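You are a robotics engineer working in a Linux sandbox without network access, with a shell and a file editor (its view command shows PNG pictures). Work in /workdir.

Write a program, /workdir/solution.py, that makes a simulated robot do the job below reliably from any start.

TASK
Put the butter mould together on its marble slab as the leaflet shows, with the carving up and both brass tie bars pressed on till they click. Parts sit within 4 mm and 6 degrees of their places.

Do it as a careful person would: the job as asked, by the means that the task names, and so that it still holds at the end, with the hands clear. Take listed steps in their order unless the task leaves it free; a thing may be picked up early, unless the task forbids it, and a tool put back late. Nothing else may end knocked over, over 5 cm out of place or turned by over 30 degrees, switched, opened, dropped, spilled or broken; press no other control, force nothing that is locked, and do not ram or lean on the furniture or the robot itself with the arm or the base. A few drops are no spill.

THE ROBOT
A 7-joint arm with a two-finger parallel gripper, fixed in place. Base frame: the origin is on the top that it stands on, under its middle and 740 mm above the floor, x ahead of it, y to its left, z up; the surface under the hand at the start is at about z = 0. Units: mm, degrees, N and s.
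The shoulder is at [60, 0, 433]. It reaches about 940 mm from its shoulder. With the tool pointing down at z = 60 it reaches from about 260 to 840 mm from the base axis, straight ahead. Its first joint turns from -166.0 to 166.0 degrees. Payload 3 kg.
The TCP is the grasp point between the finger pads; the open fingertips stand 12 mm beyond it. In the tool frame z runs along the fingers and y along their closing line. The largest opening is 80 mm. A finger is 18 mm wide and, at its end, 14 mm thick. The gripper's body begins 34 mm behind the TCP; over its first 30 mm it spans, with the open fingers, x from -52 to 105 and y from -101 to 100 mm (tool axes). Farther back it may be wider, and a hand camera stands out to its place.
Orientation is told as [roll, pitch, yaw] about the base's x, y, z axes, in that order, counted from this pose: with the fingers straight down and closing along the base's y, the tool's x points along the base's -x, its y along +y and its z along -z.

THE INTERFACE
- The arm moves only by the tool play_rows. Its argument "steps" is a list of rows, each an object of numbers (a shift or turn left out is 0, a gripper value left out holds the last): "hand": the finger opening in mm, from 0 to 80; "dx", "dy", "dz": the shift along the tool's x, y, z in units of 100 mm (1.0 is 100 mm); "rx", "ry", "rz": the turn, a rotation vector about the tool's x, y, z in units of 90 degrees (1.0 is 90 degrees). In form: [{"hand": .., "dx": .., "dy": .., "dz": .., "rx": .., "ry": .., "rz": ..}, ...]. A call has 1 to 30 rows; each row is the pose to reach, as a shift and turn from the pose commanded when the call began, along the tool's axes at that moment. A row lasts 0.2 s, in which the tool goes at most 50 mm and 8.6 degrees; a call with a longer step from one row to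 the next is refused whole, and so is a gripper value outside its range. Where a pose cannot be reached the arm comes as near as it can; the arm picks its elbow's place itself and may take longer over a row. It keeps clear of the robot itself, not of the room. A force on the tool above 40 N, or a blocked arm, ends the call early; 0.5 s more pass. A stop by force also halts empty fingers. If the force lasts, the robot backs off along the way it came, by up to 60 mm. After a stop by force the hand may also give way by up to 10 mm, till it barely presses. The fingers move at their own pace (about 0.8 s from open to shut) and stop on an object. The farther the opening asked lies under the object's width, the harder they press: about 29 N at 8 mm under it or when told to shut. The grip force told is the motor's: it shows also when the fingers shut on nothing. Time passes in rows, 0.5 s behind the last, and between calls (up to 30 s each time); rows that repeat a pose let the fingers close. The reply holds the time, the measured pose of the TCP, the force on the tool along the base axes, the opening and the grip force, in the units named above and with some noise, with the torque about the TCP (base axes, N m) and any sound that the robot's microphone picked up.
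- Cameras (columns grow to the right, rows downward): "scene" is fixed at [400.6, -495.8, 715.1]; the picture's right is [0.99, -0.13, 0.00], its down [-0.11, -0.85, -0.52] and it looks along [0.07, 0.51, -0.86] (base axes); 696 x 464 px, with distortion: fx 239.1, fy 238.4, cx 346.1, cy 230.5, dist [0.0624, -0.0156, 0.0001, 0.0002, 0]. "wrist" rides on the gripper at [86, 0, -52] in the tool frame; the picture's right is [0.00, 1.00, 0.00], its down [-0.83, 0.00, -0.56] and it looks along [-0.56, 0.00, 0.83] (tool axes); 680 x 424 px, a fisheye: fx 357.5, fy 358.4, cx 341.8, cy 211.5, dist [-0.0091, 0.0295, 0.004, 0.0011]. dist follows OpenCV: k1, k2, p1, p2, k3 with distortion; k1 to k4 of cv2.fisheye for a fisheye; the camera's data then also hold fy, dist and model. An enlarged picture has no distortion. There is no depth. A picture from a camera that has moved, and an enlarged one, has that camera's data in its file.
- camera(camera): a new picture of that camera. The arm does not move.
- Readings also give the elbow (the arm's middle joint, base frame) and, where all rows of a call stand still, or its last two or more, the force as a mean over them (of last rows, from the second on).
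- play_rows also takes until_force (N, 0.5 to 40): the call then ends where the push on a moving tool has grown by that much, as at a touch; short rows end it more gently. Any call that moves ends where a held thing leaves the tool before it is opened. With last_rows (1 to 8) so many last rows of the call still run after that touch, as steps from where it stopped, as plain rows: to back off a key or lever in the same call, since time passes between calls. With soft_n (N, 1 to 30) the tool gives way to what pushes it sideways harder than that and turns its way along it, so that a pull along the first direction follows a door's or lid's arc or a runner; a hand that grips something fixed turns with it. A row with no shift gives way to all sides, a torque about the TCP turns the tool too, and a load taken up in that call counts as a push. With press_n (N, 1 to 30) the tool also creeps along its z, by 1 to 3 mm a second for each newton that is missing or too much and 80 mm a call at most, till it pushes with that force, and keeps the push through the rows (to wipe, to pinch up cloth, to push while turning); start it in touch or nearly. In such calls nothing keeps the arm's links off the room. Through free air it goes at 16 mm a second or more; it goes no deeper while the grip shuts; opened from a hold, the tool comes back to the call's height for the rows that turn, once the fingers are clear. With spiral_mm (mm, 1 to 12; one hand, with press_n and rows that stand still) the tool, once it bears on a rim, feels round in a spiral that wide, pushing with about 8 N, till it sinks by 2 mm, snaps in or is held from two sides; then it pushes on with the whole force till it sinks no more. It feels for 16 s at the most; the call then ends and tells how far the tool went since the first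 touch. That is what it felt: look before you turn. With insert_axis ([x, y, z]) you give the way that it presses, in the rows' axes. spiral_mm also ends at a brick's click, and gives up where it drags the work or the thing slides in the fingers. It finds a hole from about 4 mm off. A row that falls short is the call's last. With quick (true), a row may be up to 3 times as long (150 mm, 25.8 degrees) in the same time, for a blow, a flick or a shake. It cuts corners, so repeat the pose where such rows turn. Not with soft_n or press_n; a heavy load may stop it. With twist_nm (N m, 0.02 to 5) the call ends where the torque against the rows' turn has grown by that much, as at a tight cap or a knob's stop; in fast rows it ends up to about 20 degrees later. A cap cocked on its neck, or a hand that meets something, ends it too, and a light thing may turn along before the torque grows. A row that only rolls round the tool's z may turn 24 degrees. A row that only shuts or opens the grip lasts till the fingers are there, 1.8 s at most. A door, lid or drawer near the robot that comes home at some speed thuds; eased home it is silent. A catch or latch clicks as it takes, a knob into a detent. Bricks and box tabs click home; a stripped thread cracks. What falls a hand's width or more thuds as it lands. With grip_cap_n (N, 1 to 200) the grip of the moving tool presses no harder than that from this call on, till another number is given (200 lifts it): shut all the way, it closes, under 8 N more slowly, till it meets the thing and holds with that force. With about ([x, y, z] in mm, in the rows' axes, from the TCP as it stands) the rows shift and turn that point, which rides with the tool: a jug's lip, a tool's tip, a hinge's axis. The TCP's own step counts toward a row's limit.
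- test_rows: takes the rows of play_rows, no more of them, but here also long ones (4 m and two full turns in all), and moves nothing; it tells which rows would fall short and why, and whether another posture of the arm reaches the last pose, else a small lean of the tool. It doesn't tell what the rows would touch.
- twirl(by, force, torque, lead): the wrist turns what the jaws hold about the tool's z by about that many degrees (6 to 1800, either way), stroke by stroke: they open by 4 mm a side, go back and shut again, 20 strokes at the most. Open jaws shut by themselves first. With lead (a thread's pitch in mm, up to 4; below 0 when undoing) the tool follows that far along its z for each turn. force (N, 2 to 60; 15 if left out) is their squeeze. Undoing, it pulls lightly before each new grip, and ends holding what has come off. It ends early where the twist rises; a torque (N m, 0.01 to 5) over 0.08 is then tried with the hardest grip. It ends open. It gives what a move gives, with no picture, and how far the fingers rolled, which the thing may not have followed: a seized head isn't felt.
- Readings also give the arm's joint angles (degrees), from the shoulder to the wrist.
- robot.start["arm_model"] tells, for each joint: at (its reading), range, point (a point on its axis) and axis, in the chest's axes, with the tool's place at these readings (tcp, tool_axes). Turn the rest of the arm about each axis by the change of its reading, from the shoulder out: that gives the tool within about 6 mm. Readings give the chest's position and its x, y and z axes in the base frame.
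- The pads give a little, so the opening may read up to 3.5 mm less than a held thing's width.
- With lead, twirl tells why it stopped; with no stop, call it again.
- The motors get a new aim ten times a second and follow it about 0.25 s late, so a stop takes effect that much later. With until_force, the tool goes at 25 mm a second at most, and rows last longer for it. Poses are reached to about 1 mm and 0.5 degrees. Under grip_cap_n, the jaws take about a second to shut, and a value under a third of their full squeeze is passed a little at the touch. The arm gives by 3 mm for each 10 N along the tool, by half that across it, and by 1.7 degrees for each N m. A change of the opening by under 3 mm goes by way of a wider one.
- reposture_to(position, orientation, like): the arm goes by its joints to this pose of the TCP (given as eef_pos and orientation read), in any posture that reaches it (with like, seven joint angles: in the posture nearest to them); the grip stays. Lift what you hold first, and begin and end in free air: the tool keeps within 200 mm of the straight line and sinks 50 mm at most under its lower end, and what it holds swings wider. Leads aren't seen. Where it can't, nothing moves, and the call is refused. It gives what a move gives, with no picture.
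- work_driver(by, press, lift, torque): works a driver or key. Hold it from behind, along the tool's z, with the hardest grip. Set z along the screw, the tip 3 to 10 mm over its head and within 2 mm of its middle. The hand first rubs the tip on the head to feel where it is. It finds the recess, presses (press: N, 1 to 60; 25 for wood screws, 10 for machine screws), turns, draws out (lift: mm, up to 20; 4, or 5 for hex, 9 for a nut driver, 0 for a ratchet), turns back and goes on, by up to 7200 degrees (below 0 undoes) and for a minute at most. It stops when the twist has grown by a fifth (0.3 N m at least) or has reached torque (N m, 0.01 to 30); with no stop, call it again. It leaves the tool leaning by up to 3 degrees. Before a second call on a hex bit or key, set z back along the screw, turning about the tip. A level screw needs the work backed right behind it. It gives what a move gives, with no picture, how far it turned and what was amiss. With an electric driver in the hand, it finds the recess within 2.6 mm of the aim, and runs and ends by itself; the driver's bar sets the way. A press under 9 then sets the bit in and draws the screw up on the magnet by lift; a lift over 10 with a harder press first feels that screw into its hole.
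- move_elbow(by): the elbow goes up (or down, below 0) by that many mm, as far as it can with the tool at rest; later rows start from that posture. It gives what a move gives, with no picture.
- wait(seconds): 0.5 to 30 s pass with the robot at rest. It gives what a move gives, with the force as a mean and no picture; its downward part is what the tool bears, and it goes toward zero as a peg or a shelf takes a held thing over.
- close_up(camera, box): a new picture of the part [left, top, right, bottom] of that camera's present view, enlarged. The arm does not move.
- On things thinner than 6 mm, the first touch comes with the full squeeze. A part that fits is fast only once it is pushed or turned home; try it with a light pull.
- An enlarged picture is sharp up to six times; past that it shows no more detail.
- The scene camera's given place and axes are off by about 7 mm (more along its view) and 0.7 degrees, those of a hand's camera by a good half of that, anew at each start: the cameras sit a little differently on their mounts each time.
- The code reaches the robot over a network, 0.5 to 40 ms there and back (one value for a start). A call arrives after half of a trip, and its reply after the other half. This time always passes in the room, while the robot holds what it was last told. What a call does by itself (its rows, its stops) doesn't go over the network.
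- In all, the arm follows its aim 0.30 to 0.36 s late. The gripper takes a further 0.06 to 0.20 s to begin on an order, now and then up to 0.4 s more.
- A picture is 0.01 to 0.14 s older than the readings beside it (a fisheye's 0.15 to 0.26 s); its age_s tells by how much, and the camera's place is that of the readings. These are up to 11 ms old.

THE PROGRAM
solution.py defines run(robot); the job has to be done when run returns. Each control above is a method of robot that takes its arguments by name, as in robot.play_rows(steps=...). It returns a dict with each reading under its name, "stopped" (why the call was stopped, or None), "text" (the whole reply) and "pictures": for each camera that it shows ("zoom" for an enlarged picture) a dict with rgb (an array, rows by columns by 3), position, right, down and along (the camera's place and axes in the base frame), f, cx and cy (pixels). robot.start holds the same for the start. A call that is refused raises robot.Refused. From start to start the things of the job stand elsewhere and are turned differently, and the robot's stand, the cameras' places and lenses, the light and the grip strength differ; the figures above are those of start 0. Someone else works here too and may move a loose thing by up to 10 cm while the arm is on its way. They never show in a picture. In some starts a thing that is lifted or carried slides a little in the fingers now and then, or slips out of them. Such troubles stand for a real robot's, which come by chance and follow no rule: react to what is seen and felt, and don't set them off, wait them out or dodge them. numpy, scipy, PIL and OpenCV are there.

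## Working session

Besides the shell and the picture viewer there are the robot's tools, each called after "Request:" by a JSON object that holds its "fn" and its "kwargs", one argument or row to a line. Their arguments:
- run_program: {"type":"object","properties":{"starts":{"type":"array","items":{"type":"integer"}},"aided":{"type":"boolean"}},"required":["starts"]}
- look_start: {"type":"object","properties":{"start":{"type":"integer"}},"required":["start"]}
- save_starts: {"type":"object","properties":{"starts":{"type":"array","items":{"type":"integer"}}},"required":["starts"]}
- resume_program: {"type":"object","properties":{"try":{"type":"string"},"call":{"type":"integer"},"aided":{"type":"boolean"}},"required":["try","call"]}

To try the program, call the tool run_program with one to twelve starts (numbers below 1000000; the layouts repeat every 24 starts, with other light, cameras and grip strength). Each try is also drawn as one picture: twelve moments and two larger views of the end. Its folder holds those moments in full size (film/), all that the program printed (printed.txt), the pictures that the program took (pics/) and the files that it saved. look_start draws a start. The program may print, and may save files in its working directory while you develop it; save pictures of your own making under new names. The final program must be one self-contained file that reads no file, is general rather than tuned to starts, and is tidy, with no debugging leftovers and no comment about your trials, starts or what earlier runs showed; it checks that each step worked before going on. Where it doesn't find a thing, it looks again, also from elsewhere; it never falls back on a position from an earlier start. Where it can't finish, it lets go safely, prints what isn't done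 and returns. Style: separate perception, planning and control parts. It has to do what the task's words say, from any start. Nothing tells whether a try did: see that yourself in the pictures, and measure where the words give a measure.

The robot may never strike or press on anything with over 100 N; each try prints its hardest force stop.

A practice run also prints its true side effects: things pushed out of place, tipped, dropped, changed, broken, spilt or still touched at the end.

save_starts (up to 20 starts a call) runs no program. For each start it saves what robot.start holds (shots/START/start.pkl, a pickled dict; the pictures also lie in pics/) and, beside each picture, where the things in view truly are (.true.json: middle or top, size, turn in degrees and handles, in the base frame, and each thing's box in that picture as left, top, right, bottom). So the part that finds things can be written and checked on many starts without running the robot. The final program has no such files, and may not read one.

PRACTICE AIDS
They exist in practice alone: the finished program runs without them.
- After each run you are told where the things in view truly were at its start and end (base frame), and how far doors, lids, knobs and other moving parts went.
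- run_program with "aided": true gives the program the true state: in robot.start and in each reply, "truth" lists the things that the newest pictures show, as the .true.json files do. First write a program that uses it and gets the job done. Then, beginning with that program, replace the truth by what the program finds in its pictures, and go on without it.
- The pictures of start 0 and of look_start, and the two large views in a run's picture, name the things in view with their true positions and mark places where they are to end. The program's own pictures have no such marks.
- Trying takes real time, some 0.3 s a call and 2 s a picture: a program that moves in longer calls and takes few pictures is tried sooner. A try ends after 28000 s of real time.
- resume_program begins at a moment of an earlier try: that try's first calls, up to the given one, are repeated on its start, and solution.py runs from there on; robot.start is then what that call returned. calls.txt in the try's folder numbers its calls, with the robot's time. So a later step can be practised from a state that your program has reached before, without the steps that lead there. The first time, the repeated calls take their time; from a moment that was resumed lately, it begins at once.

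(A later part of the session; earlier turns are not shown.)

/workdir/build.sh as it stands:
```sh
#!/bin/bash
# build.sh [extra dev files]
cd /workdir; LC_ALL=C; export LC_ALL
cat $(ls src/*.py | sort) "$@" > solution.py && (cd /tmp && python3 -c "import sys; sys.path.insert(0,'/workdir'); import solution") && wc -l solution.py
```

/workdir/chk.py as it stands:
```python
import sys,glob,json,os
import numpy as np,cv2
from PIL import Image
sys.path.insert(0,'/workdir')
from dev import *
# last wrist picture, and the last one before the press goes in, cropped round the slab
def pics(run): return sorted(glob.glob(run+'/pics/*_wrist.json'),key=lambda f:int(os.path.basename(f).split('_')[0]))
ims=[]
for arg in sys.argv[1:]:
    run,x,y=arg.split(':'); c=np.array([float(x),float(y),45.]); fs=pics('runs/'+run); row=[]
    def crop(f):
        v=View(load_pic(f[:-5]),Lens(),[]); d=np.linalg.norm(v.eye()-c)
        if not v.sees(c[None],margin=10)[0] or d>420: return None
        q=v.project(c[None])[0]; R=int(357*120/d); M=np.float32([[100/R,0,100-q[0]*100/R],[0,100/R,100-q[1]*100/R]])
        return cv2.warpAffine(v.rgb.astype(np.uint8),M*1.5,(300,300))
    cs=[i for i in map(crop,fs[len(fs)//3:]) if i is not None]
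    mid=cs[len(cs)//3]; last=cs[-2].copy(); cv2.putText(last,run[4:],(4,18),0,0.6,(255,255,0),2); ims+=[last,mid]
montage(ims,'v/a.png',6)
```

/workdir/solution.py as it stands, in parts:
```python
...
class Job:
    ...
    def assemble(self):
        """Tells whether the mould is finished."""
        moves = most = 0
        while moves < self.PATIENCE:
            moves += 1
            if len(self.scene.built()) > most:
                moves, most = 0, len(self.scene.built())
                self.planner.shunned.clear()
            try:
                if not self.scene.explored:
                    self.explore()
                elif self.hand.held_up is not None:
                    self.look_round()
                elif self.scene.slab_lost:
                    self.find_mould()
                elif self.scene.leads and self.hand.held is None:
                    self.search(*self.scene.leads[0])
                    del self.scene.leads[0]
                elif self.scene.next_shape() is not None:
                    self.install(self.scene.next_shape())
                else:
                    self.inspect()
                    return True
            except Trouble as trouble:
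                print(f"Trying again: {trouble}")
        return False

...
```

Request:
{"fn": "run_program", "kwargs": {
  "starts": [152,176,169,193,217,178,163,187,156,157,158,159]
}}

```text
start 152: the program ran to its end; ended at 742 s after 439 calls; force stops 0; side effects: none; picture: runs/040_start152/film.png
truly, at the start (base frame, mm): marble slab middle [230.0, 491.0, 43.0], turned -89.0 degrees; carved plate middle [379.0, 367.0, 8.0], turned -95.0 degrees; grooved side board middle [237.0, 805.0, 32.0], turned -167.0 degrees; dark end board middle [260.0, 708.0, 32.0], turned -77.0 degrees; grooved side board middle [374.0, 596.0, 26.0], turned -105.0 degrees; dark end board middle [270.0, 665.0, 32.0], turned -77.0 degrees; butter press middle [349.0, 70.0, 37.0], turned -122.0 degrees; brass tie bar middle [461.0, 166.0, 8.0], turned 98.0 degrees; brass tie bar middle [204.0, 264.0, 8.0], turned 104.0 degrees; board stand middle [253.0, 735.0, 9.0], turned -77.0 degrees
truly, at the end (base frame, mm): marble slab middle [230.0, 491.0, 43.0], turned -89.0 degrees; carved plate middle [231.0, 491.0, 32.0], turned -89.0 degrees; grooved side board middle [270.0, 492.0, 50.0], turned 91.0 degrees; dark end board middle [233.0, 431.0, 50.0], turned -89.0 degrees; grooved side board middle [192.0, 489.0, 50.0], turned -89.0 degrees; dark end board middle [230.0, 550.0, 50.0], turned 92.0 degrees; butter press middle [232.0, 490.0, 77.0], turned -89.0 degrees; brass tie bar middle [229.0, 566.0, 84.0], turned -88.0 degrees; brass tie bar middle [232.0, 416.0, 84.0], turned 91.0 degrees; board stand middle [253.0, 738.0, 9.0], turned -76.0 degrees; butter mould leaflet middle [557.0, 431.0, 133.0], turned -97.0 degrees
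The butter mould is put together.
END calls 439 t 742.3 cpu 54

start 176: the program ran to its end; ended at 694 s after 432 calls; force stops 0; side effects: none; picture: runs/040_start176/film.png
truly, at the start (base frame, mm): marble slab middle [230.0, 491.0, 43.0], turned -89.0 degrees; carved plate middle [379.0, 367.0, 8.0], turned -95.0 degrees; grooved side board middle [237.0, 805.0, 32.0], turned -167.0 degrees; dark end board middle [260.0, 708.0, 32.0], turned -77.0 degrees; grooved side board middle [374.0, 596.0, 26.0], turned -105.0 degrees; dark end board middle [270.0, 665.0, 32.0], turned -77.0 degrees; butter press middle [349.0, 70.0, 37.0], turned -122.0 degrees; brass tie bar middle [461.0, 166.0, 8.0], turned 98.0 degrees; brass tie bar middle [204.0, 264.0, 8.0], turned 104.0 degrees; board stand middle [253.0, 735.0, 9.0], turned -77.0 degrees
truly, at the end (base frame, mm): marble slab middle [230.0, 491.0, 43.0], turned -89.0 degrees; carved plate middle [231.0, 491.0, 32.0], turned -89.0 degrees; grooved side board middle [270.0, 492.0, 50.0], turned 91.0 degrees; dark end board middle [233.0, 432.0, 50.0], turned -89.0 degrees; grooved side board middle [192.0, 490.0, 50.0], turned -89.0 degrees; dark end board middle [230.0, 551.0, 50.0], turned 91.0 degrees; butter press middle [231.0, 491.0, 77.0], turned -89.0 degrees; brass tie bar middle [229.0, 566.0, 84.0], turned -88.0 degrees; brass tie bar middle [232.0, 416.0, 84.0], turned 91.0 degrees; board stand middle [252.0, 740.0, 9.0], turned -77.0 degrees; butter mould leaflet middle [557.0, 431.0, 133.0], turned -97.0 degrees
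The butter mould is put together.
END calls 432 t 694.4 cpu 45

start 169: the program ran to its end; ended at 909 s after 534 calls; force stops 1, the hardest at 40 N; side effects: none; picture: runs/040_start169/film.png
truly, at the start (base frame, mm): marble slab middle [249.0, 252.0, 43.0], turned -145.0 degrees; carved plate middle [216.0, 39.0, 8.0], turned -68.0 degrees; grooved side board middle [223.0, 685.0, 26.0], turned 0.0 degrees; dark end board middle [266.0, 463.0, 32.0], turned -87.0 degrees; grooved side board middle [464.0, 646.0, 26.0], turned 64.0 degrees; dark end board middle [268.0, 419.0, 32.0], turned -87.0 degrees; butter press middle [321.0, 38.0, 37.0], turned -100.0 degrees; brass tie bar middle [491.0, -26.0, 8.0], turned -62.0 degrees; brass tie bar middle [368.0, -87.0, 8.0], turned -145.0 degrees; butter mould leaflet middle [537.0, 278.0, 133.0], turned -99.0 degrees; board stand middle [265.0, 491.0, 9.0], turned -87.0 degrees
truly, at the end (base frame, mm): marble slab middle [249.0, 252.0, 43.0], turned -145.0 degrees; carved plate middle [250.0, 253.0, 32.0], turned 35.0 degrees; grooved side board middle [227.0, 285.0, 50.0], turned -145.0 degrees; dark end board middle [299.0, 286.0, 50.0], turned -145.0 degrees; grooved side board middle [272.0, 220.0, 50.0], turned 35.0 degrees; dark end board middle [202.0, 217.0, 50.0], turned -145.0 degrees; butter press middle [249.0, 253.0, 77.0], turned -145.0 degrees; brass tie bar middle [188.0, 209.0, 84.0], turned -145.0 degrees; brass tie bar middle [311.0, 296.0, 84.0], turned 35.0 degrees; butter mould leaflet middle [537.0, 278.0, 133.0], turned -99.0 degrees; board stand middle [265.0, 491.0, 9.0], turned -87.0 degrees
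The butter mould is put together.
END calls 534 t 909.3 cpu 70

start 193: the program ran to its end; ended at 960 s after 570 calls; force stops 0; side effects: none; picture: runs/040_start193/film.png
truly, at the start (base frame, mm): marble slab middle [249.0, 252.0, 43.0], turned -145.0 degrees; carved plate middle [216.0, 39.0, 8.0], turned -68.0 degrees; grooved side board middle [223.0, 685.0, 26.0], turned 0.0 degrees; dark end board middle [266.0, 463.0, 32.0], turned -87.0 degrees; grooved side board middle [464.0, 646.0, 26.0], turned 64.0 degrees; dark end board middle [268.0, 419.0, 32.0], turned -87.0 degrees; butter press middle [321.0, 38.0, 37.0], turned -100.0 degrees; brass tie bar middle [491.0, -26.0, 8.0], turned -62.0 degrees; brass tie bar middle [368.0, -87.0, 8.0], turned -145.0 degrees; butter mould leaflet middle [537.0, 278.0, 133.0], turned -99.0 degrees; board stand middle [265.0, 491.0, 9.0], turned -87.0 degrees
truly, at the end (base frame, mm): marble slab middle [249.0, 251.0, 43.0], turned -145.0 degrees; carved plate middle [250.0, 251.0, 32.0], turned 36.0 degrees; grooved side board middle [227.0, 283.0, 50.0], turned -145.0 degrees; dark end board middle [298.0, 285.0, 50.0], turned -144.0 degrees; grooved side board middle [272.0, 219.0, 50.0], turned 35.0 degrees; dark end board middle [201.0, 215.0, 50.0], turned -144.0 degrees; butter press middle [250.0, 250.0, 77.0], turned -144.0 degrees; brass tie bar middle [188.0, 208.0, 84.0], turned -145.0 degrees; brass tie bar middle [311.0, 295.0, 84.0], turned 36.0 degrees; butter mould leaflet middle [537.0, 278.0, 133.0], turned -99.0 degrees; board stand middle [265.0, 490.0, 9.0], turned -87.0 degrees
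The butter mould is put together.
END calls 570 t 960.0 cpu 82

start 217: the program ran to its end; ended at 881 s after 515 calls; force stops 0; side effects: none; picture: runs/040_start217/film.png
truly, at the start (base frame, mm): marble slab middle [250.0, 252.0, 43.0], turned -145.0 degrees; carved plate middle [216.0, 39.0, 8.0], turned -68.0 degrees; grooved side board middle [223.0, 685.0, 26.0], turned 0.0 degrees; dark end board middle [266.0, 463.0, 32.0], turned -87.0 degrees; grooved side board middle [465.0, 646.0, 26.0], turned 64.0 degrees; dark end board middle [268.0, 419.0, 32.0], turned -87.0 degrees; butter press middle [321.0, 38.0, 37.0], turned -100.0 degrees; brass tie bar middle [491.0, -26.0, 8.0], turned -62.0 degrees; brass tie bar middle [368.0, -87.0, 8.0], turned -145.0 degrees; butter mould leaflet middle [537.0, 278.0, 133.0], turned -99.0 degrees
truly, at the end (base frame, mm): marble slab middle [249.0, 252.0, 43.0], turned -145.0 degrees; carved plate middle [250.0, 252.0, 32.0], turned 35.0 degrees; grooved side board middle [227.0, 284.0, 50.0], turned -145.0 degrees; dark end board middle [300.0, 286.0, 50.0], turned -146.0 degrees; grooved side board middle [272.0, 220.0, 50.0], turned 35.0 degrees; dark end board middle [200.0, 217.0, 50.0], turned -145.0 degrees; butter press middle [249.0, 252.0, 77.0], turned -145.0 degrees; brass tie bar middle [188.0, 209.0, 84.0], turned -145.0 degrees; brass tie bar middle [311.0, 295.0, 84.0], turned 35.0 degrees; butter mould leaflet middle [537.0, 278.0, 133.0], turned -99.0 degrees; board stand middle [265.0, 492.0, 9.0], turned -87.0 degrees
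The butter mould is put together.
END calls 515 t 881.1 cpu 73

start 178: the program ran to its end; ended at 726 s after 420 calls; force stops 0; side effects: none; picture: runs/040_start178/film.png
truly, at the start (base frame, mm): marble slab middle [224.0, 322.0, 43.0], turned -170.0 degrees; carved plate middle [195.0, 87.0, 8.0], turned -72.0 degrees; grooved side board middle [373.0, 370.0, 26.0], turned -90.0 degrees; dark end board middle [263.0, 502.0, 32.0], turned -85.0 degrees; grooved side board middle [221.0, 702.0, 26.0], turned 157.0 degrees; dark end board middle [267.0, 458.0, 32.0], turned -85.0 degrees; butter press middle [362.0, 158.0, 37.0], turned -86.0 degrees; brass tie bar middle [324.0, 15.0, 8.0], turned 75.0 degrees; brass tie bar middle [269.0, -121.0, 8.0], turned -46.0 degrees; butter mould leaflet middle [556.0, 192.0, 133.0], turned -88.0 degrees; board stand middle [260.0, 530.0, 9.0], turned -85.0 degrees
truly, at the end (base frame, mm): marble slab middle [224.0, 321.0, 43.0], turned -169.0 degrees; carved plate middle [224.0, 321.0, 32.0], turned 11.0 degrees; grooved side board middle [216.0, 359.0, 50.0], turned -169.0 degrees; dark end board middle [165.0, 309.0, 50.0], turned -169.0 degrees; grooved side board middle [231.0, 282.0, 50.0], turned 11.0 degrees; dark end board middle [283.0, 331.0, 50.0], turned -169.0 degrees; butter press middle [225.0, 321.0, 77.0], turned 11.0 degrees; brass tie bar middle [150.0, 307.0, 84.0], turned 10.0 degrees; brass tie bar middle [298.0, 334.0, 84.0], turned 11.0 degrees; board stand middle [260.0, 532.0, 9.0], turned -85.0 degrees; butter mould leaflet middle [556.0, 192.0, 133.0], turned -88.0 degrees
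The butter mould is put together.
END calls 420 t 725.9 cpu 67

start 163: the program ran to its end; ended at 749 s after 453 calls; force stops 0; side effects: none; picture: runs/040_start163/film.png
truly, at the start (base frame, mm): marble slab middle [419.0, 53.0, 43.0], turned -128.0 degrees; carved plate middle [205.0, -8.0, 8.0], turned -124.0 degrees; grooved side board middle [287.0, 186.0, 26.0], turned -121.0 degrees; dark end board middle [563.0, 308.0, 32.0], turned -159.0 degrees; grooved side board middle [608.0, 326.0, 32.0], turned 111.0 degrees; dark end board middle [522.0, 292.0, 32.0], turned -159.0 degrees; butter press middle [318.0, -144.0, 37.0], turned -109.0 degrees; brass tie bar middle [154.0, -364.0, 8.0], turned 70.0 degrees; brass tie bar middle [48.0, -205.0, 8.0], turned -51.0 degrees; butter mould leaflet middle [593.0, -193.0, 133.0], turned -131.0 degrees; board stand middle [589.0, 318.0, 9.0], turned -159.0 degrees
truly, at the end (base frame, mm): marble slab middle [419.0, 53.0, 43.0], turned -128.0 degrees; carved plate middle [419.0, 52.0, 32.0], turned -129.0 degrees; grooved side board middle [388.0, 78.0, 50.0], turned -128.0 degrees; dark end board middle [457.0, 99.0, 50.0], turned -129.0 degrees; grooved side board middle [450.0, 28.0, 50.0], turned 52.0 degrees; dark end board middle [381.0, 7.0, 50.0], turned 52.0 degrees; butter press middle [420.0, 51.0, 77.0], turned 52.0 degrees; brass tie bar middle [372.0, -6.0, 84.0], turned 51.0 degrees; brass tie bar middle [465.0, 112.0, 84.0], turned -128.0 degrees; butter mould leaflet middle [593.0, -193.0, 133.0], turned -131.0 degrees; board stand middle [592.0, 319.0, 9.0], turned -159.0 degrees
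The butter mould is put together.
END calls 453 t 749.5 cpu 67

start 187: the program ran to its end; ended at 799 s after 473 calls; force stops 0; side effects: none; picture: runs/040_start187/film.png
truly, at the start (base frame, mm): marble slab middle [419.0, 53.0, 43.0], turned -128.0 degrees; carved plate middle [205.0, -8.0, 8.0], turned -124.0 degrees; grooved side board middle [287.0, 186.0, 26.0], turned -121.0 degrees; dark end board middle [563.0, 308.0, 32.0], turned -159.0 degrees; grooved side board middle [608.0, 326.0, 32.0], turned 111.0 degrees; dark end board middle [522.0, 292.0, 32.0], turned -159.0 degrees; butter press middle [318.0, -144.0, 37.0], turned -109.0 degrees; brass tie bar middle [154.0, -364.0, 8.0], turned 70.0 degrees; brass tie bar middle [48.0, -205.0, 8.0], turned -51.0 degrees; butter mould leaflet middle [593.0, -193.0, 133.0], turned -131.0 degrees
truly, at the end (base frame, mm): marble slab middle [419.0, 53.0, 43.0], turned -128.0 degrees; carved plate middle [419.0, 53.0, 32.0], turned -128.0 degrees; grooved side board middle [388.0, 77.0, 50.0], turned -129.0 degrees; dark end board middle [457.0, 99.0, 50.0], turned -128.0 degrees; grooved side board middle [450.0, 28.0, 50.0], turned 52.0 degrees; dark end board middle [381.0, 6.0, 50.0], turned 52.0 degrees; butter press middle [419.0, 54.0, 77.0], turned -128.0 degrees; brass tie bar middle [372.0, -6.0, 84.0], turned 52.0 degrees; brass tie bar middle [465.0, 112.0, 84.0], turned -128.0 degrees; butter mould leaflet middle [593.0, -193.0, 133.0], turned -131.0 degrees; board stand middle [589.0, 318.0, 9.0], turned -159.0 degrees
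The butter mould is put together.
END calls 473 t 799.3 cpu 74

start 156: the program ran to its end; ended at 706 s after 443 calls; force stops 0; side effects: none; picture: runs/040_start156/film.png
truly, at the start (base frame, mm): marble slab middle [349.0, 98.0, 43.0], turned 152.0 degrees; carved plate middle [247.0, -73.0, 8.0], turned -116.0 degrees; grooved side board middle [815.0, 296.0, 26.0], turned 126.0 degrees; dark end board middle [596.0, 188.0, 32.0], turned -127.0 degrees; grooved side board middle [625.0, 226.0, 32.0], turned 143.0 degrees; dark end board middle [570.0, 152.0, 32.0], turned -127.0 degrees; butter press middle [335.0, -149.0, 37.0], turned -134.0 degrees; brass tie bar middle [308.0, -265.0, 8.0], turned 47.0 degrees; brass tie bar middle [179.0, -201.0, 8.0], turned -131.0 degrees; butter mould leaflet middle [687.0, -105.0, 133.0], turned -124.0 degrees; board stand middle [613.0, 210.0, 9.0], turned -127.0 degrees
truly, at the end (base frame, mm): marble slab middle [348.0, 98.0, 43.0], turned 152.0 degrees; carved plate middle [349.0, 98.0, 32.0], turned 152.0 degrees; grooved side board middle [367.0, 132.0, 50.0], turned 152.0 degrees; dark end board middle [296.0, 125.0, 50.0], turned 152.0 degrees; grooved side board middle [330.0, 63.0, 50.0], turned -28.0 degrees; dark end board middle [401.0, 68.0, 50.0], turned 151.0 degrees; butter press middle [349.0, 97.0, 77.0], turned -28.0 degrees; brass tie bar middle [282.0, 134.0, 84.0], turned 152.0 degrees; brass tie bar middle [414.0, 62.0, 84.0], turned -28.0 degrees; board stand middle [615.0, 212.0, 9.0], turned -127.0 degrees; butter mould leaflet middle [687.0, -105.0, 133.0], turned -124.0 degrees
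The butter mould is put together.
END calls 443 t 706.3 cpu 34

start 157: the program ran to its end; ended at 664 s after 399 calls; force stops 0; side effects: none; picture: runs/040_start157/film.png
truly, at the start (base frame, mm): marble slab middle [493.0, 222.0, 43.0], turned 131.0 degrees; carved plate middle [358.0, 100.0, 8.0], turned -115.0 degrees; grooved side board middle [736.0, 402.0, 32.0], turned 131.0 degrees; dark end board middle [660.0, 337.0, 32.0], turned -139.0 degrees; grooved side board middle [696.0, 368.0, 32.0], turned 131.0 degrees; dark end board middle [627.0, 308.0, 32.0], turned -139.0 degrees; butter press middle [420.0, -38.0, 37.0], turned 47.0 degrees; brass tie bar middle [251.0, -137.0, 8.0], turned -34.0 degrees; brass tie bar middle [352.0, -144.0, 8.0], turned -22.0 degrees; butter mould leaflet middle [668.0, -30.0, 133.0], turned -128.0 degrees
truly, at the end (base frame, mm): marble slab middle [493.0, 222.0, 43.0], turned 131.0 degrees; carved plate middle [493.0, 222.0, 32.0], turned -49.0 degrees; grooved side board middle [522.0, 247.0, 50.0], turned 131.0 degrees; dark end board middle [454.0, 268.0, 50.0], turned 132.0 degrees; grooved side board middle [464.0, 196.0, 50.0], turned -49.0 degrees; dark end board middle [532.0, 176.0, 50.0], turned 131.0 degrees; butter press middle [494.0, 221.0, 77.0], turned 131.0 degrees; brass tie bar middle [542.0, 165.0, 84.0], turned -49.0 degrees; brass tie bar middle [444.0, 279.0, 84.0], turned -49.0 degrees; butter mould leaflet middle [668.0, -30.0, 133.0], turned -128.0 degrees; board stand middle [681.0, 355.0, 9.0], turned -139.0 degrees
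The butter mould is put together.
END calls 399 t 663.9 cpu 25

start 158: the program ran to its end; ended at 703 s after 415 calls; force stops 0; side effects: none; picture: runs/040_start158/film.png
truly, at the start (base frame, mm): marble slab middle [416.0, -126.0, 43.0], turned -76.0 degrees; carved plate middle [196.0, -47.0, 8.0], turned 179.0 degrees; grooved side board middle [755.0, -196.0, 32.0], turned 97.0 degrees; dark end board middle [656.0, -209.0, 32.0], turned -173.0 degrees; grooved side board middle [851.0, -156.0, 26.0], turned 92.0 degrees; dark end board middle [612.0, -215.0, 32.0], turned -173.0 degrees; butter press middle [145.0, -241.0, 37.0], turned -139.0 degrees; brass tie bar middle [275.0, -285.0, 8.0], turned 80.0 degrees; brass tie bar middle [31.0, -247.0, 8.0], turned -7.0 degrees; butter mould leaflet middle [387.0, -443.0, 133.0], turned 175.0 degrees; board stand middle [684.0, -205.0, 9.0], turned -173.0 degrees
truly, at the end (base frame, mm): marble slab middle [416.0, -126.0, 43.0], turned -77.0 degrees; carved plate middle [416.0, -126.0, 32.0], turned -76.0 degrees; grooved side board middle [377.0, -136.0, 50.0], turned -77.0 degrees; dark end board middle [400.0, -68.0, 50.0], turned 104.0 degrees; grooved side board middle [453.0, -117.0, 50.0], turned 103.0 degrees; dark end board middle [429.0, -185.0, 50.0], turned 104.0 degrees; butter press middle [415.0, -128.0, 77.0], turned -76.0 degrees; brass tie bar middle [433.0, -199.0, 84.0], turned 103.0 degrees; brass tie bar middle [398.0, -53.0, 84.0], turned 103.0 degrees; butter mould leaflet middle [387.0, -443.0, 133.0], turned 175.0 degrees; board stand middle [684.0, -205.0, 9.0], turned -173.0 degrees
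The butter mould is put together.
END calls 415 t 702.6 cpu 40

start 159: the program ran to its end; ended at 673 s after 421 calls; force stops 0; side effects: none; picture: runs/040_start159/film.png
truly, at the start (base frame, mm): marble slab middle [576.0, 201.0, 43.0], turned -134.0 degrees; carved plate middle [363.0, 175.0, 8.0], turned -129.0 degrees; grooved side board middle [471.0, 387.0, 26.0], turned 1.0 degrees; dark end board middle [803.0, 294.0, 32.0], turned -132.0 degrees; grooved side board middle [684.0, 462.0, 26.0], turned 89.0 degrees; dark end board middle [774.0, 261.0, 32.0], turned -132.0 degrees; butter press middle [528.0, -118.0, 37.0], turned 130.0 degrees; brass tie bar middle [431.0, 20.0, 8.0], turned 131.0 degrees; brass tie bar middle [282.0, -45.0, 8.0], turned -100.0 degrees
truly, at the end (base frame, mm): marble slab middle [576.0, 201.0, 43.0], turned -134.0 degrees; carved plate middle [577.0, 201.0, 32.0], turned -134.0 degrees; grooved side board middle [605.0, 174.0, 50.0], turned 46.0 degrees; dark end board middle [620.0, 244.0, 50.0], turned -134.0 degrees; grooved side board middle [549.0, 228.0, 50.0], turned -134.0 degrees; dark end board middle [535.0, 158.0, 50.0], turned -135.0 degrees; butter press middle [577.0, 201.0, 77.0], turned -134.0 degrees; brass tie bar middle [524.0, 148.0, 84.0], turned -134.0 degrees; brass tie bar middle [629.0, 255.0, 84.0], turned 46.0 degrees; butter mould leaflet middle [804.0, 10.0, 133.0], turned -140.0 degrees; board stand middle [822.0, 314.0, 9.0], turned -132.0 degrees
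The butter mould is put together.
END calls 421 t 673.3 cpu 34
```

```bash
cd /workdir; for r in runs/040_*; do echo "$(basename $r): $(grep -h 'Trying\|passed its limit' $r/log.txt | sed 's/Trying again: //; s/.*passed its limit.*/40N/' | tr '\n' ';')"; done; grep -B6 "passed its limit" runs/040_start169/log.txt | cut -c1-200; ./build.sh; cp solution.py final_v7.py; rm -rf src_v7; cp -r src src_v7; awk 'length>120' solution.py | wc -l
```

```text
040_start152: the fingers missed the tie bar;
040_start156: 
040_start157: 
040_start158: 
040_start159: the fingers missed the tie bar;
040_start163: 
040_start169: 40N;
040_start176: the fingers missed the carved plate;the tie bar slipped out of the fingers;
040_start178: 
040_start187: the butter press is no longer at its place;
040_start193: the tie bar did not go in;the butter press slipped out of the fingers;
040_start217: 
     lower -> -0.0 [ 0.4 -0.4]
     lower -> -0.1 [-0.5  0.7]
#94 t166 slide(Slide(carved plate at [215.5  38.3] by [ 82.7 -35.4]))
     carved plate -> True [ 1.2 -0.   0.   0.  -0.   0.2] sup 0.87 n311 d0.1
     orient ['0.109', '0.000'] up [  0.   0. 100.]
     lower -> 0.1 [ 0.2 -0.2]
   #111 play_rows pos [289.8, 7.3, 30.6] op 0.0: stopped in row 8: the force on the tool passed its limit at 40 N (the readings are from after the stop); the commanded pose is now the measured one
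2712 solution.py
0
```

Request:
{"fn": "run_program", "kwargs": {
  "starts": [160,161,162,164,165,166,167,168,170,171,172,173]
}}

```text
start 160: the program ran to its end; ended at 584 s after 377 calls; force stops 0; side effects: none; picture: runs/041_start160/film.png
truly, at the start (base frame, mm): marble slab middle [412.0, 293.0, 43.0], turned -41.0 degrees; carved plate middle [385.0, 27.0, 8.0], turned -162.0 degrees; grooved side board middle [715.0, 417.0, 32.0], turned 131.0 degrees; dark end board middle [640.0, 351.0, 32.0], turned -139.0 degrees; grooved side board middle [676.0, 382.0, 32.0], turned 131.0 degrees; dark end board middle [607.0, 322.0, 32.0], turned -139.0 degrees; butter press middle [332.0, -149.0, 37.0], turned -30.0 degrees; brass tie bar middle [195.0, -51.0, 8.0], turned 112.0 degrees; brass tie bar middle [273.0, 85.0, 8.0], turned 142.0 degrees
truly, at the end (base frame, mm): marble slab middle [412.0, 293.0, 43.0], turned -41.0 degrees; grooved side board middle [386.0, 263.0, 50.0], turned -41.0 degrees; dark end board middle [367.0, 332.0, 50.0], turned 139.0 degrees; grooved side board middle [438.0, 322.0, 50.0], turned 139.0 degrees; dark end board middle [457.0, 253.0, 50.0], turned 140.0 degrees; butter press middle [411.0, 293.0, 77.0], turned -41.0 degrees; brass tie bar middle [469.0, 243.0, 84.0], turned 139.0 degrees; brass tie bar middle [356.0, 342.0, 84.0], turned 139.0 degrees; board stand middle [662.0, 371.0, 9.0], turned -140.0 degrees; butter mould leaflet middle [704.0, 29.0, 133.0], turned -142.0 degrees
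The butter mould is put together.

start 161: the program ran to its end; ended at 642 s after 406 calls; force stops 0; side effects: none; picture: runs/041_start161/film.png
truly, at the start (base frame, mm): marble slab middle [314.0, 356.0, 43.0], turned 88.0 degrees; carved plate middle [249.0, 164.0, 8.0], turned -102.0 degrees; grooved side board middle [123.0, 740.0, 26.0], turned 168.0 degrees; dark end board middle [308.0, 585.0, 32.0], turned -94.0 degrees; grooved side board middle [154.0, 522.0, 26.0], turned -100.0 degrees; dark end board middle [305.0, 541.0, 32.0], turned -94.0 degrees; butter press middle [480.0, 90.0, 37.0], turned -59.0 degrees; brass tie bar middle [328.0, 168.0, 8.0], turned -174.0 degrees; brass tie bar middle [264.0, -94.0, 8.0], turned 87.0 degrees; butter mould leaflet middle [516.0, 447.0, 133.0], turned -87.0 degrees; board stand middle [310.0, 613.0, 9.0], turned -94.0 degrees
truly, at the end (base frame, mm): marble slab middle [253.0, 387.0, 43.0], turned 90.0 degrees; carved plate middle [252.0, 387.0, 32.0], turned -91.0 degrees; grooved side board middle [213.0, 387.0, 50.0], turned -90.0 degrees; dark end board middle [253.0, 328.0, 50.0], turned -90.0 degrees; grooved side board middle [292.0, 387.0, 50.0], turned 90.0 degrees; dark end board middle [254.0, 447.0, 50.0], turned -90.0 degrees; butter press middle [252.0, 387.0, 77.0], turned -90.0 degrees; brass tie bar middle [252.0, 312.0, 84.0], turned -90.0 degrees; brass tie bar middle [253.0, 462.0, 84.0], turned -90.0 degrees; butter mould leaflet middle [516.0, 447.0, 133.0], turned -87.0 degrees; board stand middle [310.0, 613.0, 9.0], turned -94.0 degrees
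Trying again: the slab was not seen at its place
Trying again: the slab was not seen at its place
The butter mould is put together.

start 162: the program ran to its end; ended at 798 s after 517 calls; force stops 0; side effects: none; picture: runs/041_start162/film.png
truly, at the start (base frame, mm): marble slab middle [522.0, -238.0, 43.0], turned 91.0 degrees; carved plate middle [197.0, -220.0, 8.0], turned 176.0 degrees; grooved side board middle [833.0, -321.0, 32.0], turned 98.0 degrees; dark end board middle [734.0, -336.0, 32.0], turned -172.0 degrees; grooved side board middle [781.0, -329.0, 32.0], turned 98.0 degrees; dark end board middle [690.0, -342.0, 32.0], turned -172.0 degrees; butter press middle [267.0, -363.0, 37.0], turned -82.0 degrees; brass tie bar middle [180.0, -368.0, 8.0], turned 175.0 degrees; brass tie bar middle [9.0, -276.0, 8.0], turned 100.0 degrees; butter mould leaflet middle [519.0, -547.0, 133.0], turned -180.0 degrees
truly, at the end (base frame, mm): marble slab middle [521.0, -238.0, 43.0], turned 91.0 degrees; grooved side board middle [560.0, -238.0, 50.0], turned 91.0 degrees; dark end board middle [519.0, -178.0, 50.0], turned 91.0 degrees; grooved side board middle [482.0, -238.0, 50.0], turned -89.0 degrees; dark end board middle [522.0, -298.0, 50.0], turned 91.0 degrees; butter press middle [521.0, -238.0, 77.0], turned -89.0 degrees; brass tie bar middle [523.0, -313.0, 84.0], turned -89.0 degrees; brass tie bar middle [520.0, -163.0, 84.0], turned 91.0 degrees; butter mould leaflet middle [519.0, -547.0, 133.0], turned -180.0 degrees; board stand middle [758.0, -332.0, 9.0], turned -172.0 degrees
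Trying again: the carved plate slipped out of the fingers
Trying again: the side board did not go in
Trying again: the side board did not go in
The butter mould is put together.

start 164: the program ran to its end; ended at 708 s after 444 calls; force stops 0; side effects: none; picture: runs/041_start164/film.png
truly, at the start (base frame, mm): marble slab middle [310.0, 43.0, 43.0], turned 135.0 degrees; carved plate middle [206.0, -138.0, 8.0], turned -97.0 degrees; grooved side board middle [448.0, 297.0, 32.0], turned 171.0 degrees; dark end board middle [432.0, 198.0, 32.0], turned -99.0 degrees; grooved side board middle [740.0, 228.0, 26.0], turned -6.0 degrees; dark end board middle [425.0, 155.0, 32.0], turned -99.0 degrees; butter press middle [83.0, -416.0, 37.0], turned -108.0 degrees; brass tie bar middle [241.0, -339.0, 8.0], turned -113.0 degrees; brass tie bar middle [100.0, -218.0, 8.0], turned -152.0 degrees; butter mould leaflet middle [502.0, -219.0, 133.0], turned -125.0 degrees
truly, at the end (base frame, mm): marble slab middle [310.0, 43.0, 43.0], turned 135.0 degrees; carved plate middle [310.0, 43.0, 32.0], turned -46.0 degrees; grooved side board middle [282.0, 14.0, 50.0], turned -45.0 degrees; dark end board middle [267.0, 84.0, 50.0], turned -46.0 degrees; grooved side board middle [338.0, 69.0, 50.0], turned 135.0 degrees; dark end board middle [352.0, -1.0, 50.0], turned -46.0 degrees; butter press middle [311.0, 42.0, 77.0], turned 135.0 degrees; brass tie bar middle [363.0, -11.0, 84.0], turned -45.0 degrees; brass tie bar middle [257.0, 96.0, 84.0], turned -45.0 degrees; board stand middle [437.0, 226.0, 9.0], turned -99.0 degrees; butter mould leaflet middle [502.0, -219.0, 133.0], turned -125.0 degrees
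Trying again: the side board did not go in
The butter mould is put together.

start 165: the program ran to its end; ended at 660 s after 421 calls; force stops 0; side effects: none; picture: runs/041_start165/film.png
truly, at the start (base frame, mm): marble slab middle [202.0, 417.0, 43.0], turned -165.0 degrees; carved plate middle [222.0, 241.0, 8.0], turned -102.0 degrees; grooved side board middle [238.0, 819.0, 32.0], turned -160.0 degrees; dark end board middle [272.0, 725.0, 32.0], turned -70.0 degrees; grooved side board middle [269.0, 601.0, 26.0], turned 167.0 degrees; dark end board middle [287.0, 684.0, 32.0], turned -70.0 degrees; butter press middle [327.0, 225.0, 37.0], turned 89.0 degrees; brass tie bar middle [182.0, 116.0, 8.0], turned 117.0 degrees; brass tie bar middle [298.0, -23.0, 8.0], turned 52.0 degrees; butter mould leaflet middle [509.0, 446.0, 133.0], turned -94.0 degrees
truly, at the end (base frame, mm): marble slab middle [202.0, 417.0, 43.0], turned -165.0 degrees; carved plate middle [202.0, 416.0, 32.0], turned 15.0 degrees; grooved side board middle [192.0, 454.0, 50.0], turned -165.0 degrees; dark end board middle [144.0, 400.0, 50.0], turned -165.0 degrees; grooved side board middle [212.0, 378.0, 50.0], turned 15.0 degrees; dark end board middle [260.0, 431.0, 50.0], turned -165.0 degrees; butter press middle [203.0, 416.0, 77.0], turned -164.0 degrees; brass tie bar middle [274.0, 436.0, 84.0], turned -165.0 degrees; brass tie bar middle [130.0, 397.0, 84.0], turned -165.0 degrees; butter mould leaflet middle [509.0, 446.0, 133.0], turned -94.0 degrees; board stand middle [263.0, 752.0, 9.0], turned -70.0 degrees
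The butter mould is put together.

start 166: the program ran to its end; ended at 721 s after 459 calls; force stops 0; side effects: none; picture: runs/041_start166/film.png
truly, at the start (base frame, mm): marble slab middle [461.0, 103.0, 43.0], turned -134.0 degrees; carved plate middle [265.0, -26.0, 8.0], turned -134.0 degrees; grooved side board middle [814.0, 360.0, 26.0], turned 73.0 degrees; dark end board middle [628.0, 214.0, 32.0], turned -136.0 degrees; grooved side board middle [663.0, 247.0, 32.0], turned 134.0 degrees; dark end board middle [597.0, 183.0, 32.0], turned -136.0 degrees; butter press middle [328.0, -118.0, 37.0], turned -130.0 degrees; brass tie bar middle [199.0, -181.0, 8.0], turned 167.0 degrees; brass tie bar middle [177.0, -264.0, 8.0], turned -142.0 degrees; butter mould leaflet middle [624.0, -153.0, 133.0], turned -149.0 degrees
truly, at the end (base frame, mm): marble slab middle [461.0, 103.0, 43.0], turned -133.0 degrees; grooved side board middle [434.0, 130.0, 50.0], turned -133.0 degrees; dark end board middle [421.0, 59.0, 50.0], turned -134.0 degrees; grooved side board middle [490.0, 76.0, 50.0], turned 47.0 degrees; dark end board middle [504.0, 146.0, 50.0], turned -134.0 degrees; butter press middle [461.0, 103.0, 77.0], turned -134.0 degrees; brass tie bar middle [513.0, 158.0, 84.0], turned -134.0 degrees; brass tie bar middle [410.0, 49.0, 84.0], turned 46.0 degrees; butter mould leaflet middle [624.0, -153.0, 133.0], turned -149.0 degrees; board stand middle [649.0, 234.0, 9.0], turned -136.0 degrees
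Trying again: the slab was not seen at its place
Trying again: the carved plate slipped out of the fingers
The butter mould is put together.

start 167: the program ran to its end; ended at 868 s after 538 calls; force stops 0; side effects: none; picture: runs/041_start167/film.png
truly, at the start (base frame, mm): marble slab middle [240.0, 477.0, 43.0], turned -97.0 degrees; carved plate middle [126.0, 278.0, 8.0], turned -80.0 degrees; grooved side board middle [361.0, 606.0, 26.0], turned 91.0 degrees; dark end board middle [230.0, 715.0, 32.0], turned -103.0 degrees; grooved side board middle [241.0, 762.0, 32.0], turned 167.0 degrees; dark end board middle [221.0, 672.0, 32.0], turned -103.0 degrees; butter press middle [318.0, 261.0, 37.0], turned -94.0 degrees; brass tie bar middle [357.0, 96.0, 8.0], turned -2.0 degrees; brass tie bar middle [271.0, 25.0, 8.0], turned 87.0 degrees; butter mould leaflet middle [527.0, 423.0, 133.0], turned -81.0 degrees
truly, at the end (base frame, mm): marble slab middle [240.0, 477.0, 43.0], turned -97.0 degrees; carved plate middle [240.0, 476.0, 32.0], turned 83.0 degrees; grooved side board middle [280.0, 472.0, 50.0], turned 83.0 degrees; dark end board middle [233.0, 417.0, 50.0], turned -97.0 degrees; grooved side board middle [202.0, 481.0, 50.0], turned -97.0 degrees; dark end board middle [250.0, 536.0, 50.0], turned -97.0 degrees; butter press middle [241.0, 476.0, 77.0], turned -98.0 degrees; brass tie bar middle [231.0, 402.0, 84.0], turned 83.0 degrees; brass tie bar middle [250.0, 551.0, 84.0], turned -97.0 degrees; butter mould leaflet middle [527.0, 423.0, 133.0], turned -81.0 degrees; board stand middle [236.0, 741.0, 9.0], turned -103.0 degrees
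Trying again: the carved plate slipped out of the fingers
Trying again: the hand was held up on its way
Trying again: the carved plate slipped out of the fingers
Trying again: the side board did not go in
Trying again: the tie bar slipped out of the fingers
The butter mould is put together.

start 168: the program ran to its end; ended at 630 s after 406 calls; force stops 0; side effects: none; picture: runs/041_start168/film.png
truly, at the start (base frame, mm): marble slab middle [324.0, 112.0, 43.0], turned 135.0 degrees; carved plate middle [229.0, -33.0, 8.0], turned -141.0 degrees; grooved side board middle [574.0, 355.0, 32.0], turned 138.0 degrees; dark end board middle [507.0, 280.0, 32.0], turned -132.0 degrees; grooved side board middle [539.0, 316.0, 32.0], turned 138.0 degrees; dark end board middle [478.0, 247.0, 32.0], turned -132.0 degrees; butter press middle [386.0, -247.0, 37.0], turned 66.0 degrees; brass tie bar middle [180.0, -217.0, 8.0], turned -162.0 degrees; brass tie bar middle [108.0, -327.0, 8.0], turned 56.0 degrees; butter mould leaflet middle [627.0, -67.0, 133.0], turned -127.0 degrees; board stand middle [526.0, 301.0, 9.0], turned -132.0 degrees
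truly, at the end (base frame, mm): marble slab middle [323.0, 112.0, 43.0], turned 135.0 degrees; carved plate middle [323.0, 112.0, 32.0], turned -45.0 degrees; grooved side board middle [351.0, 140.0, 50.0], turned 135.0 degrees; dark end board middle [280.0, 154.0, 50.0], turned 135.0 degrees; grooved side board middle [295.0, 84.0, 50.0], turned -45.0 degrees; dark end board middle [365.0, 70.0, 50.0], turned 135.0 degrees; butter press middle [323.0, 111.0, 77.0], turned 135.0 degrees; brass tie bar middle [376.0, 59.0, 84.0], turned 135.0 degrees; brass tie bar middle [270.0, 165.0, 84.0], turned 135.0 degrees; board stand middle [527.0, 302.0, 9.0], turned -132.0 degrees; butter mould leaflet middle [627.0, -67.0, 133.0], turned -127.0 degrees
Trying again: the side board slipped out of the fingers
The butter mould is put together.

start 170: the program ran to its end; ended at 634 s after 380 calls; force stops 0; side effects: none; picture: runs/041_start170/film.png
truly, at the start (base frame, mm): marble slab middle [241.0, 528.0, 43.0], turned -177.0 degrees; carved plate middle [135.0, 333.0, 8.0], turned -76.0 degrees; grooved side board middle [175.0, 815.0, 32.0], turned -178.0 degrees; dark end board middle [178.0, 715.0, 32.0], turned -88.0 degrees; grooved side board middle [176.0, 763.0, 32.0], turned -178.0 degrees; dark end board middle [179.0, 672.0, 32.0], turned -88.0 degrees; butter press middle [365.0, 210.0, 37.0], turned 167.0 degrees; brass tie bar middle [359.0, 339.0, 8.0], turned -108.0 degrees; brass tie bar middle [297.0, 103.0, 8.0], turned 119.0 degrees; board stand middle [177.0, 743.0, 9.0], turned -88.0 degrees; butter mould leaflet middle [534.0, 487.0, 133.0], turned -87.0 degrees
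truly, at the end (base frame, mm): marble slab middle [241.0, 528.0, 43.0], turned -177.0 degrees; grooved side board middle [240.0, 567.0, 50.0], turned -177.0 degrees; dark end board middle [182.0, 524.0, 50.0], turned -178.0 degrees; grooved side board middle [243.0, 489.0, 50.0], turned 3.0 degrees; dark end board middle [302.0, 531.0, 50.0], turned -178.0 degrees; butter press middle [242.0, 527.0, 77.0], turned -177.0 degrees; brass tie bar middle [316.0, 532.0, 84.0], turned -177.0 degrees; brass tie bar middle [166.0, 524.0, 84.0], turned -177.0 degrees; butter mould leaflet middle [534.0, 487.0, 133.0], turned -87.0 degrees; board stand middle [177.0, 751.0, 9.0], turned -88.0 degrees
Trying again: the fingers missed the carved plate
The butter mould is put together.

start 171: the program ran to its end; ended at 651 s after 417 calls; force stops 0; side effects: none; picture: runs/041_start171/film.png
truly, at the start (base frame, mm): marble slab middle [407.0, 249.0, 43.0], turned -2.0 degrees; carved plate middle [596.0, 167.0, 8.0], turned -11.0 degrees; grooved side board middle [351.0, 373.0, 26.0], turned -168.0 degrees; dark end board middle [203.0, 280.0, 32.0], turned 0.0 degrees; grooved side board middle [29.0, 329.0, 26.0], turned -99.0 degrees; dark end board middle [247.0, 280.0, 32.0], turned 0.0 degrees; butter press middle [639.0, 327.0, 37.0], turned 15.0 degrees; brass tie bar middle [785.0, 317.0, 8.0], turned 158.0 degrees; brass tie bar middle [866.0, 83.0, 8.0], turned 60.0 degrees; board stand middle [175.0, 280.0, 9.0], turned 0.0 degrees; butter mould leaflet middle [374.0, 535.0, 133.0], turned 1.0 degrees
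truly, at the end (base frame, mm): marble slab middle [407.0, 249.0, 43.0], turned -2.0 degrees; carved plate middle [407.0, 248.0, 32.0], turned -2.0 degrees; grooved side board middle [406.0, 209.0, 50.0], turned -2.0 degrees; dark end board middle [347.0, 250.0, 50.0], turned -2.0 degrees; grooved side board middle [409.0, 288.0, 50.0], turned 178.0 degrees; dark end board middle [468.0, 245.0, 50.0], turned -2.0 degrees; butter press middle [406.0, 248.0, 77.0], turned -2.0 degrees; brass tie bar middle [332.0, 251.0, 84.0], turned 177.0 degrees; brass tie bar middle [482.0, 246.0, 84.0], turned 178.0 degrees; butter mould leaflet middle [374.0, 535.0, 133.0], turned 1.0 degrees; board stand middle [176.0, 280.0, 9.0], turned 0.0 degrees
Trying again: the tie bar slipped out of the fingers
The butter mould is put together.

start 172: the program ran to its end; ended at 659 s after 408 calls; force stops 0; side effects: none; picture: runs/041_start172/film.png
truly, at the start (base frame, mm): marble slab middle [347.0, 88.0, 43.0], turned -67.0 degrees; carved plate middle [245.0, -92.0, 8.0], turned -42.0 degrees; grooved side board middle [594.0, 296.0, 32.0], turned 170.0 degrees; dark end board middle [577.0, 198.0, 32.0], turned -100.0 degrees; grooved side board middle [585.0, 245.0, 32.0], turned 170.0 degrees; dark end board middle [569.0, 154.0, 32.0], turned -100.0 degrees; butter press middle [216.0, -226.0, 37.0], turned 176.0 degrees; brass tie bar middle [306.0, -394.0, 8.0], turned -139.0 degrees; brass tie bar middle [19.0, -229.0, 8.0], turned -131.0 degrees; butter mould leaflet middle [616.0, -110.0, 133.0], turned -141.0 degrees; board stand middle [582.0, 225.0, 9.0], turned -100.0 degrees
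truly, at the end (base frame, mm): marble slab middle [346.0, 88.0, 43.0], turned -67.0 degrees; carved plate middle [346.0, 88.0, 32.0], turned 113.0 degrees; grooved side board middle [382.0, 103.0, 50.0], turned 113.0 degrees; dark end board middle [369.0, 32.0, 50.0], turned -67.0 degrees; grooved side board middle [310.0, 72.0, 50.0], turned -67.0 degrees; dark end board middle [322.0, 143.0, 50.0], turned -67.0 degrees; butter press middle [347.0, 86.0, 77.0], turned -67.0 degrees; brass tie bar middle [316.0, 157.0, 84.0], turned -67.0 degrees; brass tie bar middle [375.0, 19.0, 84.0], turned -67.0 degrees; board stand middle [582.0, 224.0, 9.0], turned -100.0 degrees; butter mould leaflet middle [616.0, -110.0, 133.0], turned -141.0 degrees
Trying again: the butter press slipped out of the fingers
The butter mould is put together.

start 173: the program ran to its end; ended at 590 s after 372 calls; force stops 0; side effects: none; picture: runs/041_start173/film.png
truly, at the start (base frame, mm): marble slab middle [417.0, 114.0, 43.0], turned 152.0 degrees; carved plate middle [255.0, 16.0, 8.0], turned -157.0 degrees; grooved side board middle [515.0, 331.0, 26.0], turned 31.0 degrees; dark end board middle [684.0, 163.0, 32.0], turned -123.0 degrees; grooved side board middle [725.0, 452.0, 26.0], turned 113.0 degrees; dark end board middle [660.0, 126.0, 32.0], turned -123.0 degrees; butter press middle [346.0, -146.0, 37.0], turned 13.0 degrees; brass tie bar middle [181.0, -170.0, 8.0], turned -67.0 degrees; brass tie bar middle [284.0, -264.0, 8.0], turned 55.0 degrees; butter mould leaflet middle [590.0, -195.0, 133.0], turned -144.0 degrees; board stand middle [700.0, 187.0, 9.0], turned -123.0 degrees
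truly, at the end (base frame, mm): marble slab middle [416.0, 114.0, 43.0], turned 152.0 degrees; carved plate middle [416.0, 115.0, 32.0], turned -28.0 degrees; grooved side board middle [398.0, 79.0, 50.0], turned -28.0 degrees; dark end board middle [362.0, 142.0, 50.0], turned 153.0 degrees; grooved side board middle [434.0, 149.0, 50.0], turned 152.0 degrees; dark end board middle [469.0, 85.0, 50.0], turned 153.0 degrees; butter press middle [417.0, 114.0, 77.0], turned 152.0 degrees; brass tie bar middle [483.0, 79.0, 84.0], turned -28.0 degrees; brass tie bar middle [350.0, 150.0, 84.0], turned 152.0 degrees; butter mould leaflet middle [590.0, -195.0, 133.0], turned -144.0 degrees; board stand middle [700.0, 186.0, 9.0], turned -123.0 degrees
The butter mould is put together.
```

```bash
cd /workdir; export OMP_NUM_THREADS=1; python chk.py 041_start160:412:293 041_start161:253:387 041_start162:521:-238 041_start164:310:43 041_start165:202:417 041_start166:461:103 041_start167:240:477 041_start168:323:112 041_start170:241:528 041_start171:407:249 041_start172:346:88 041_start173:416:114
```

```text
(no output)
```

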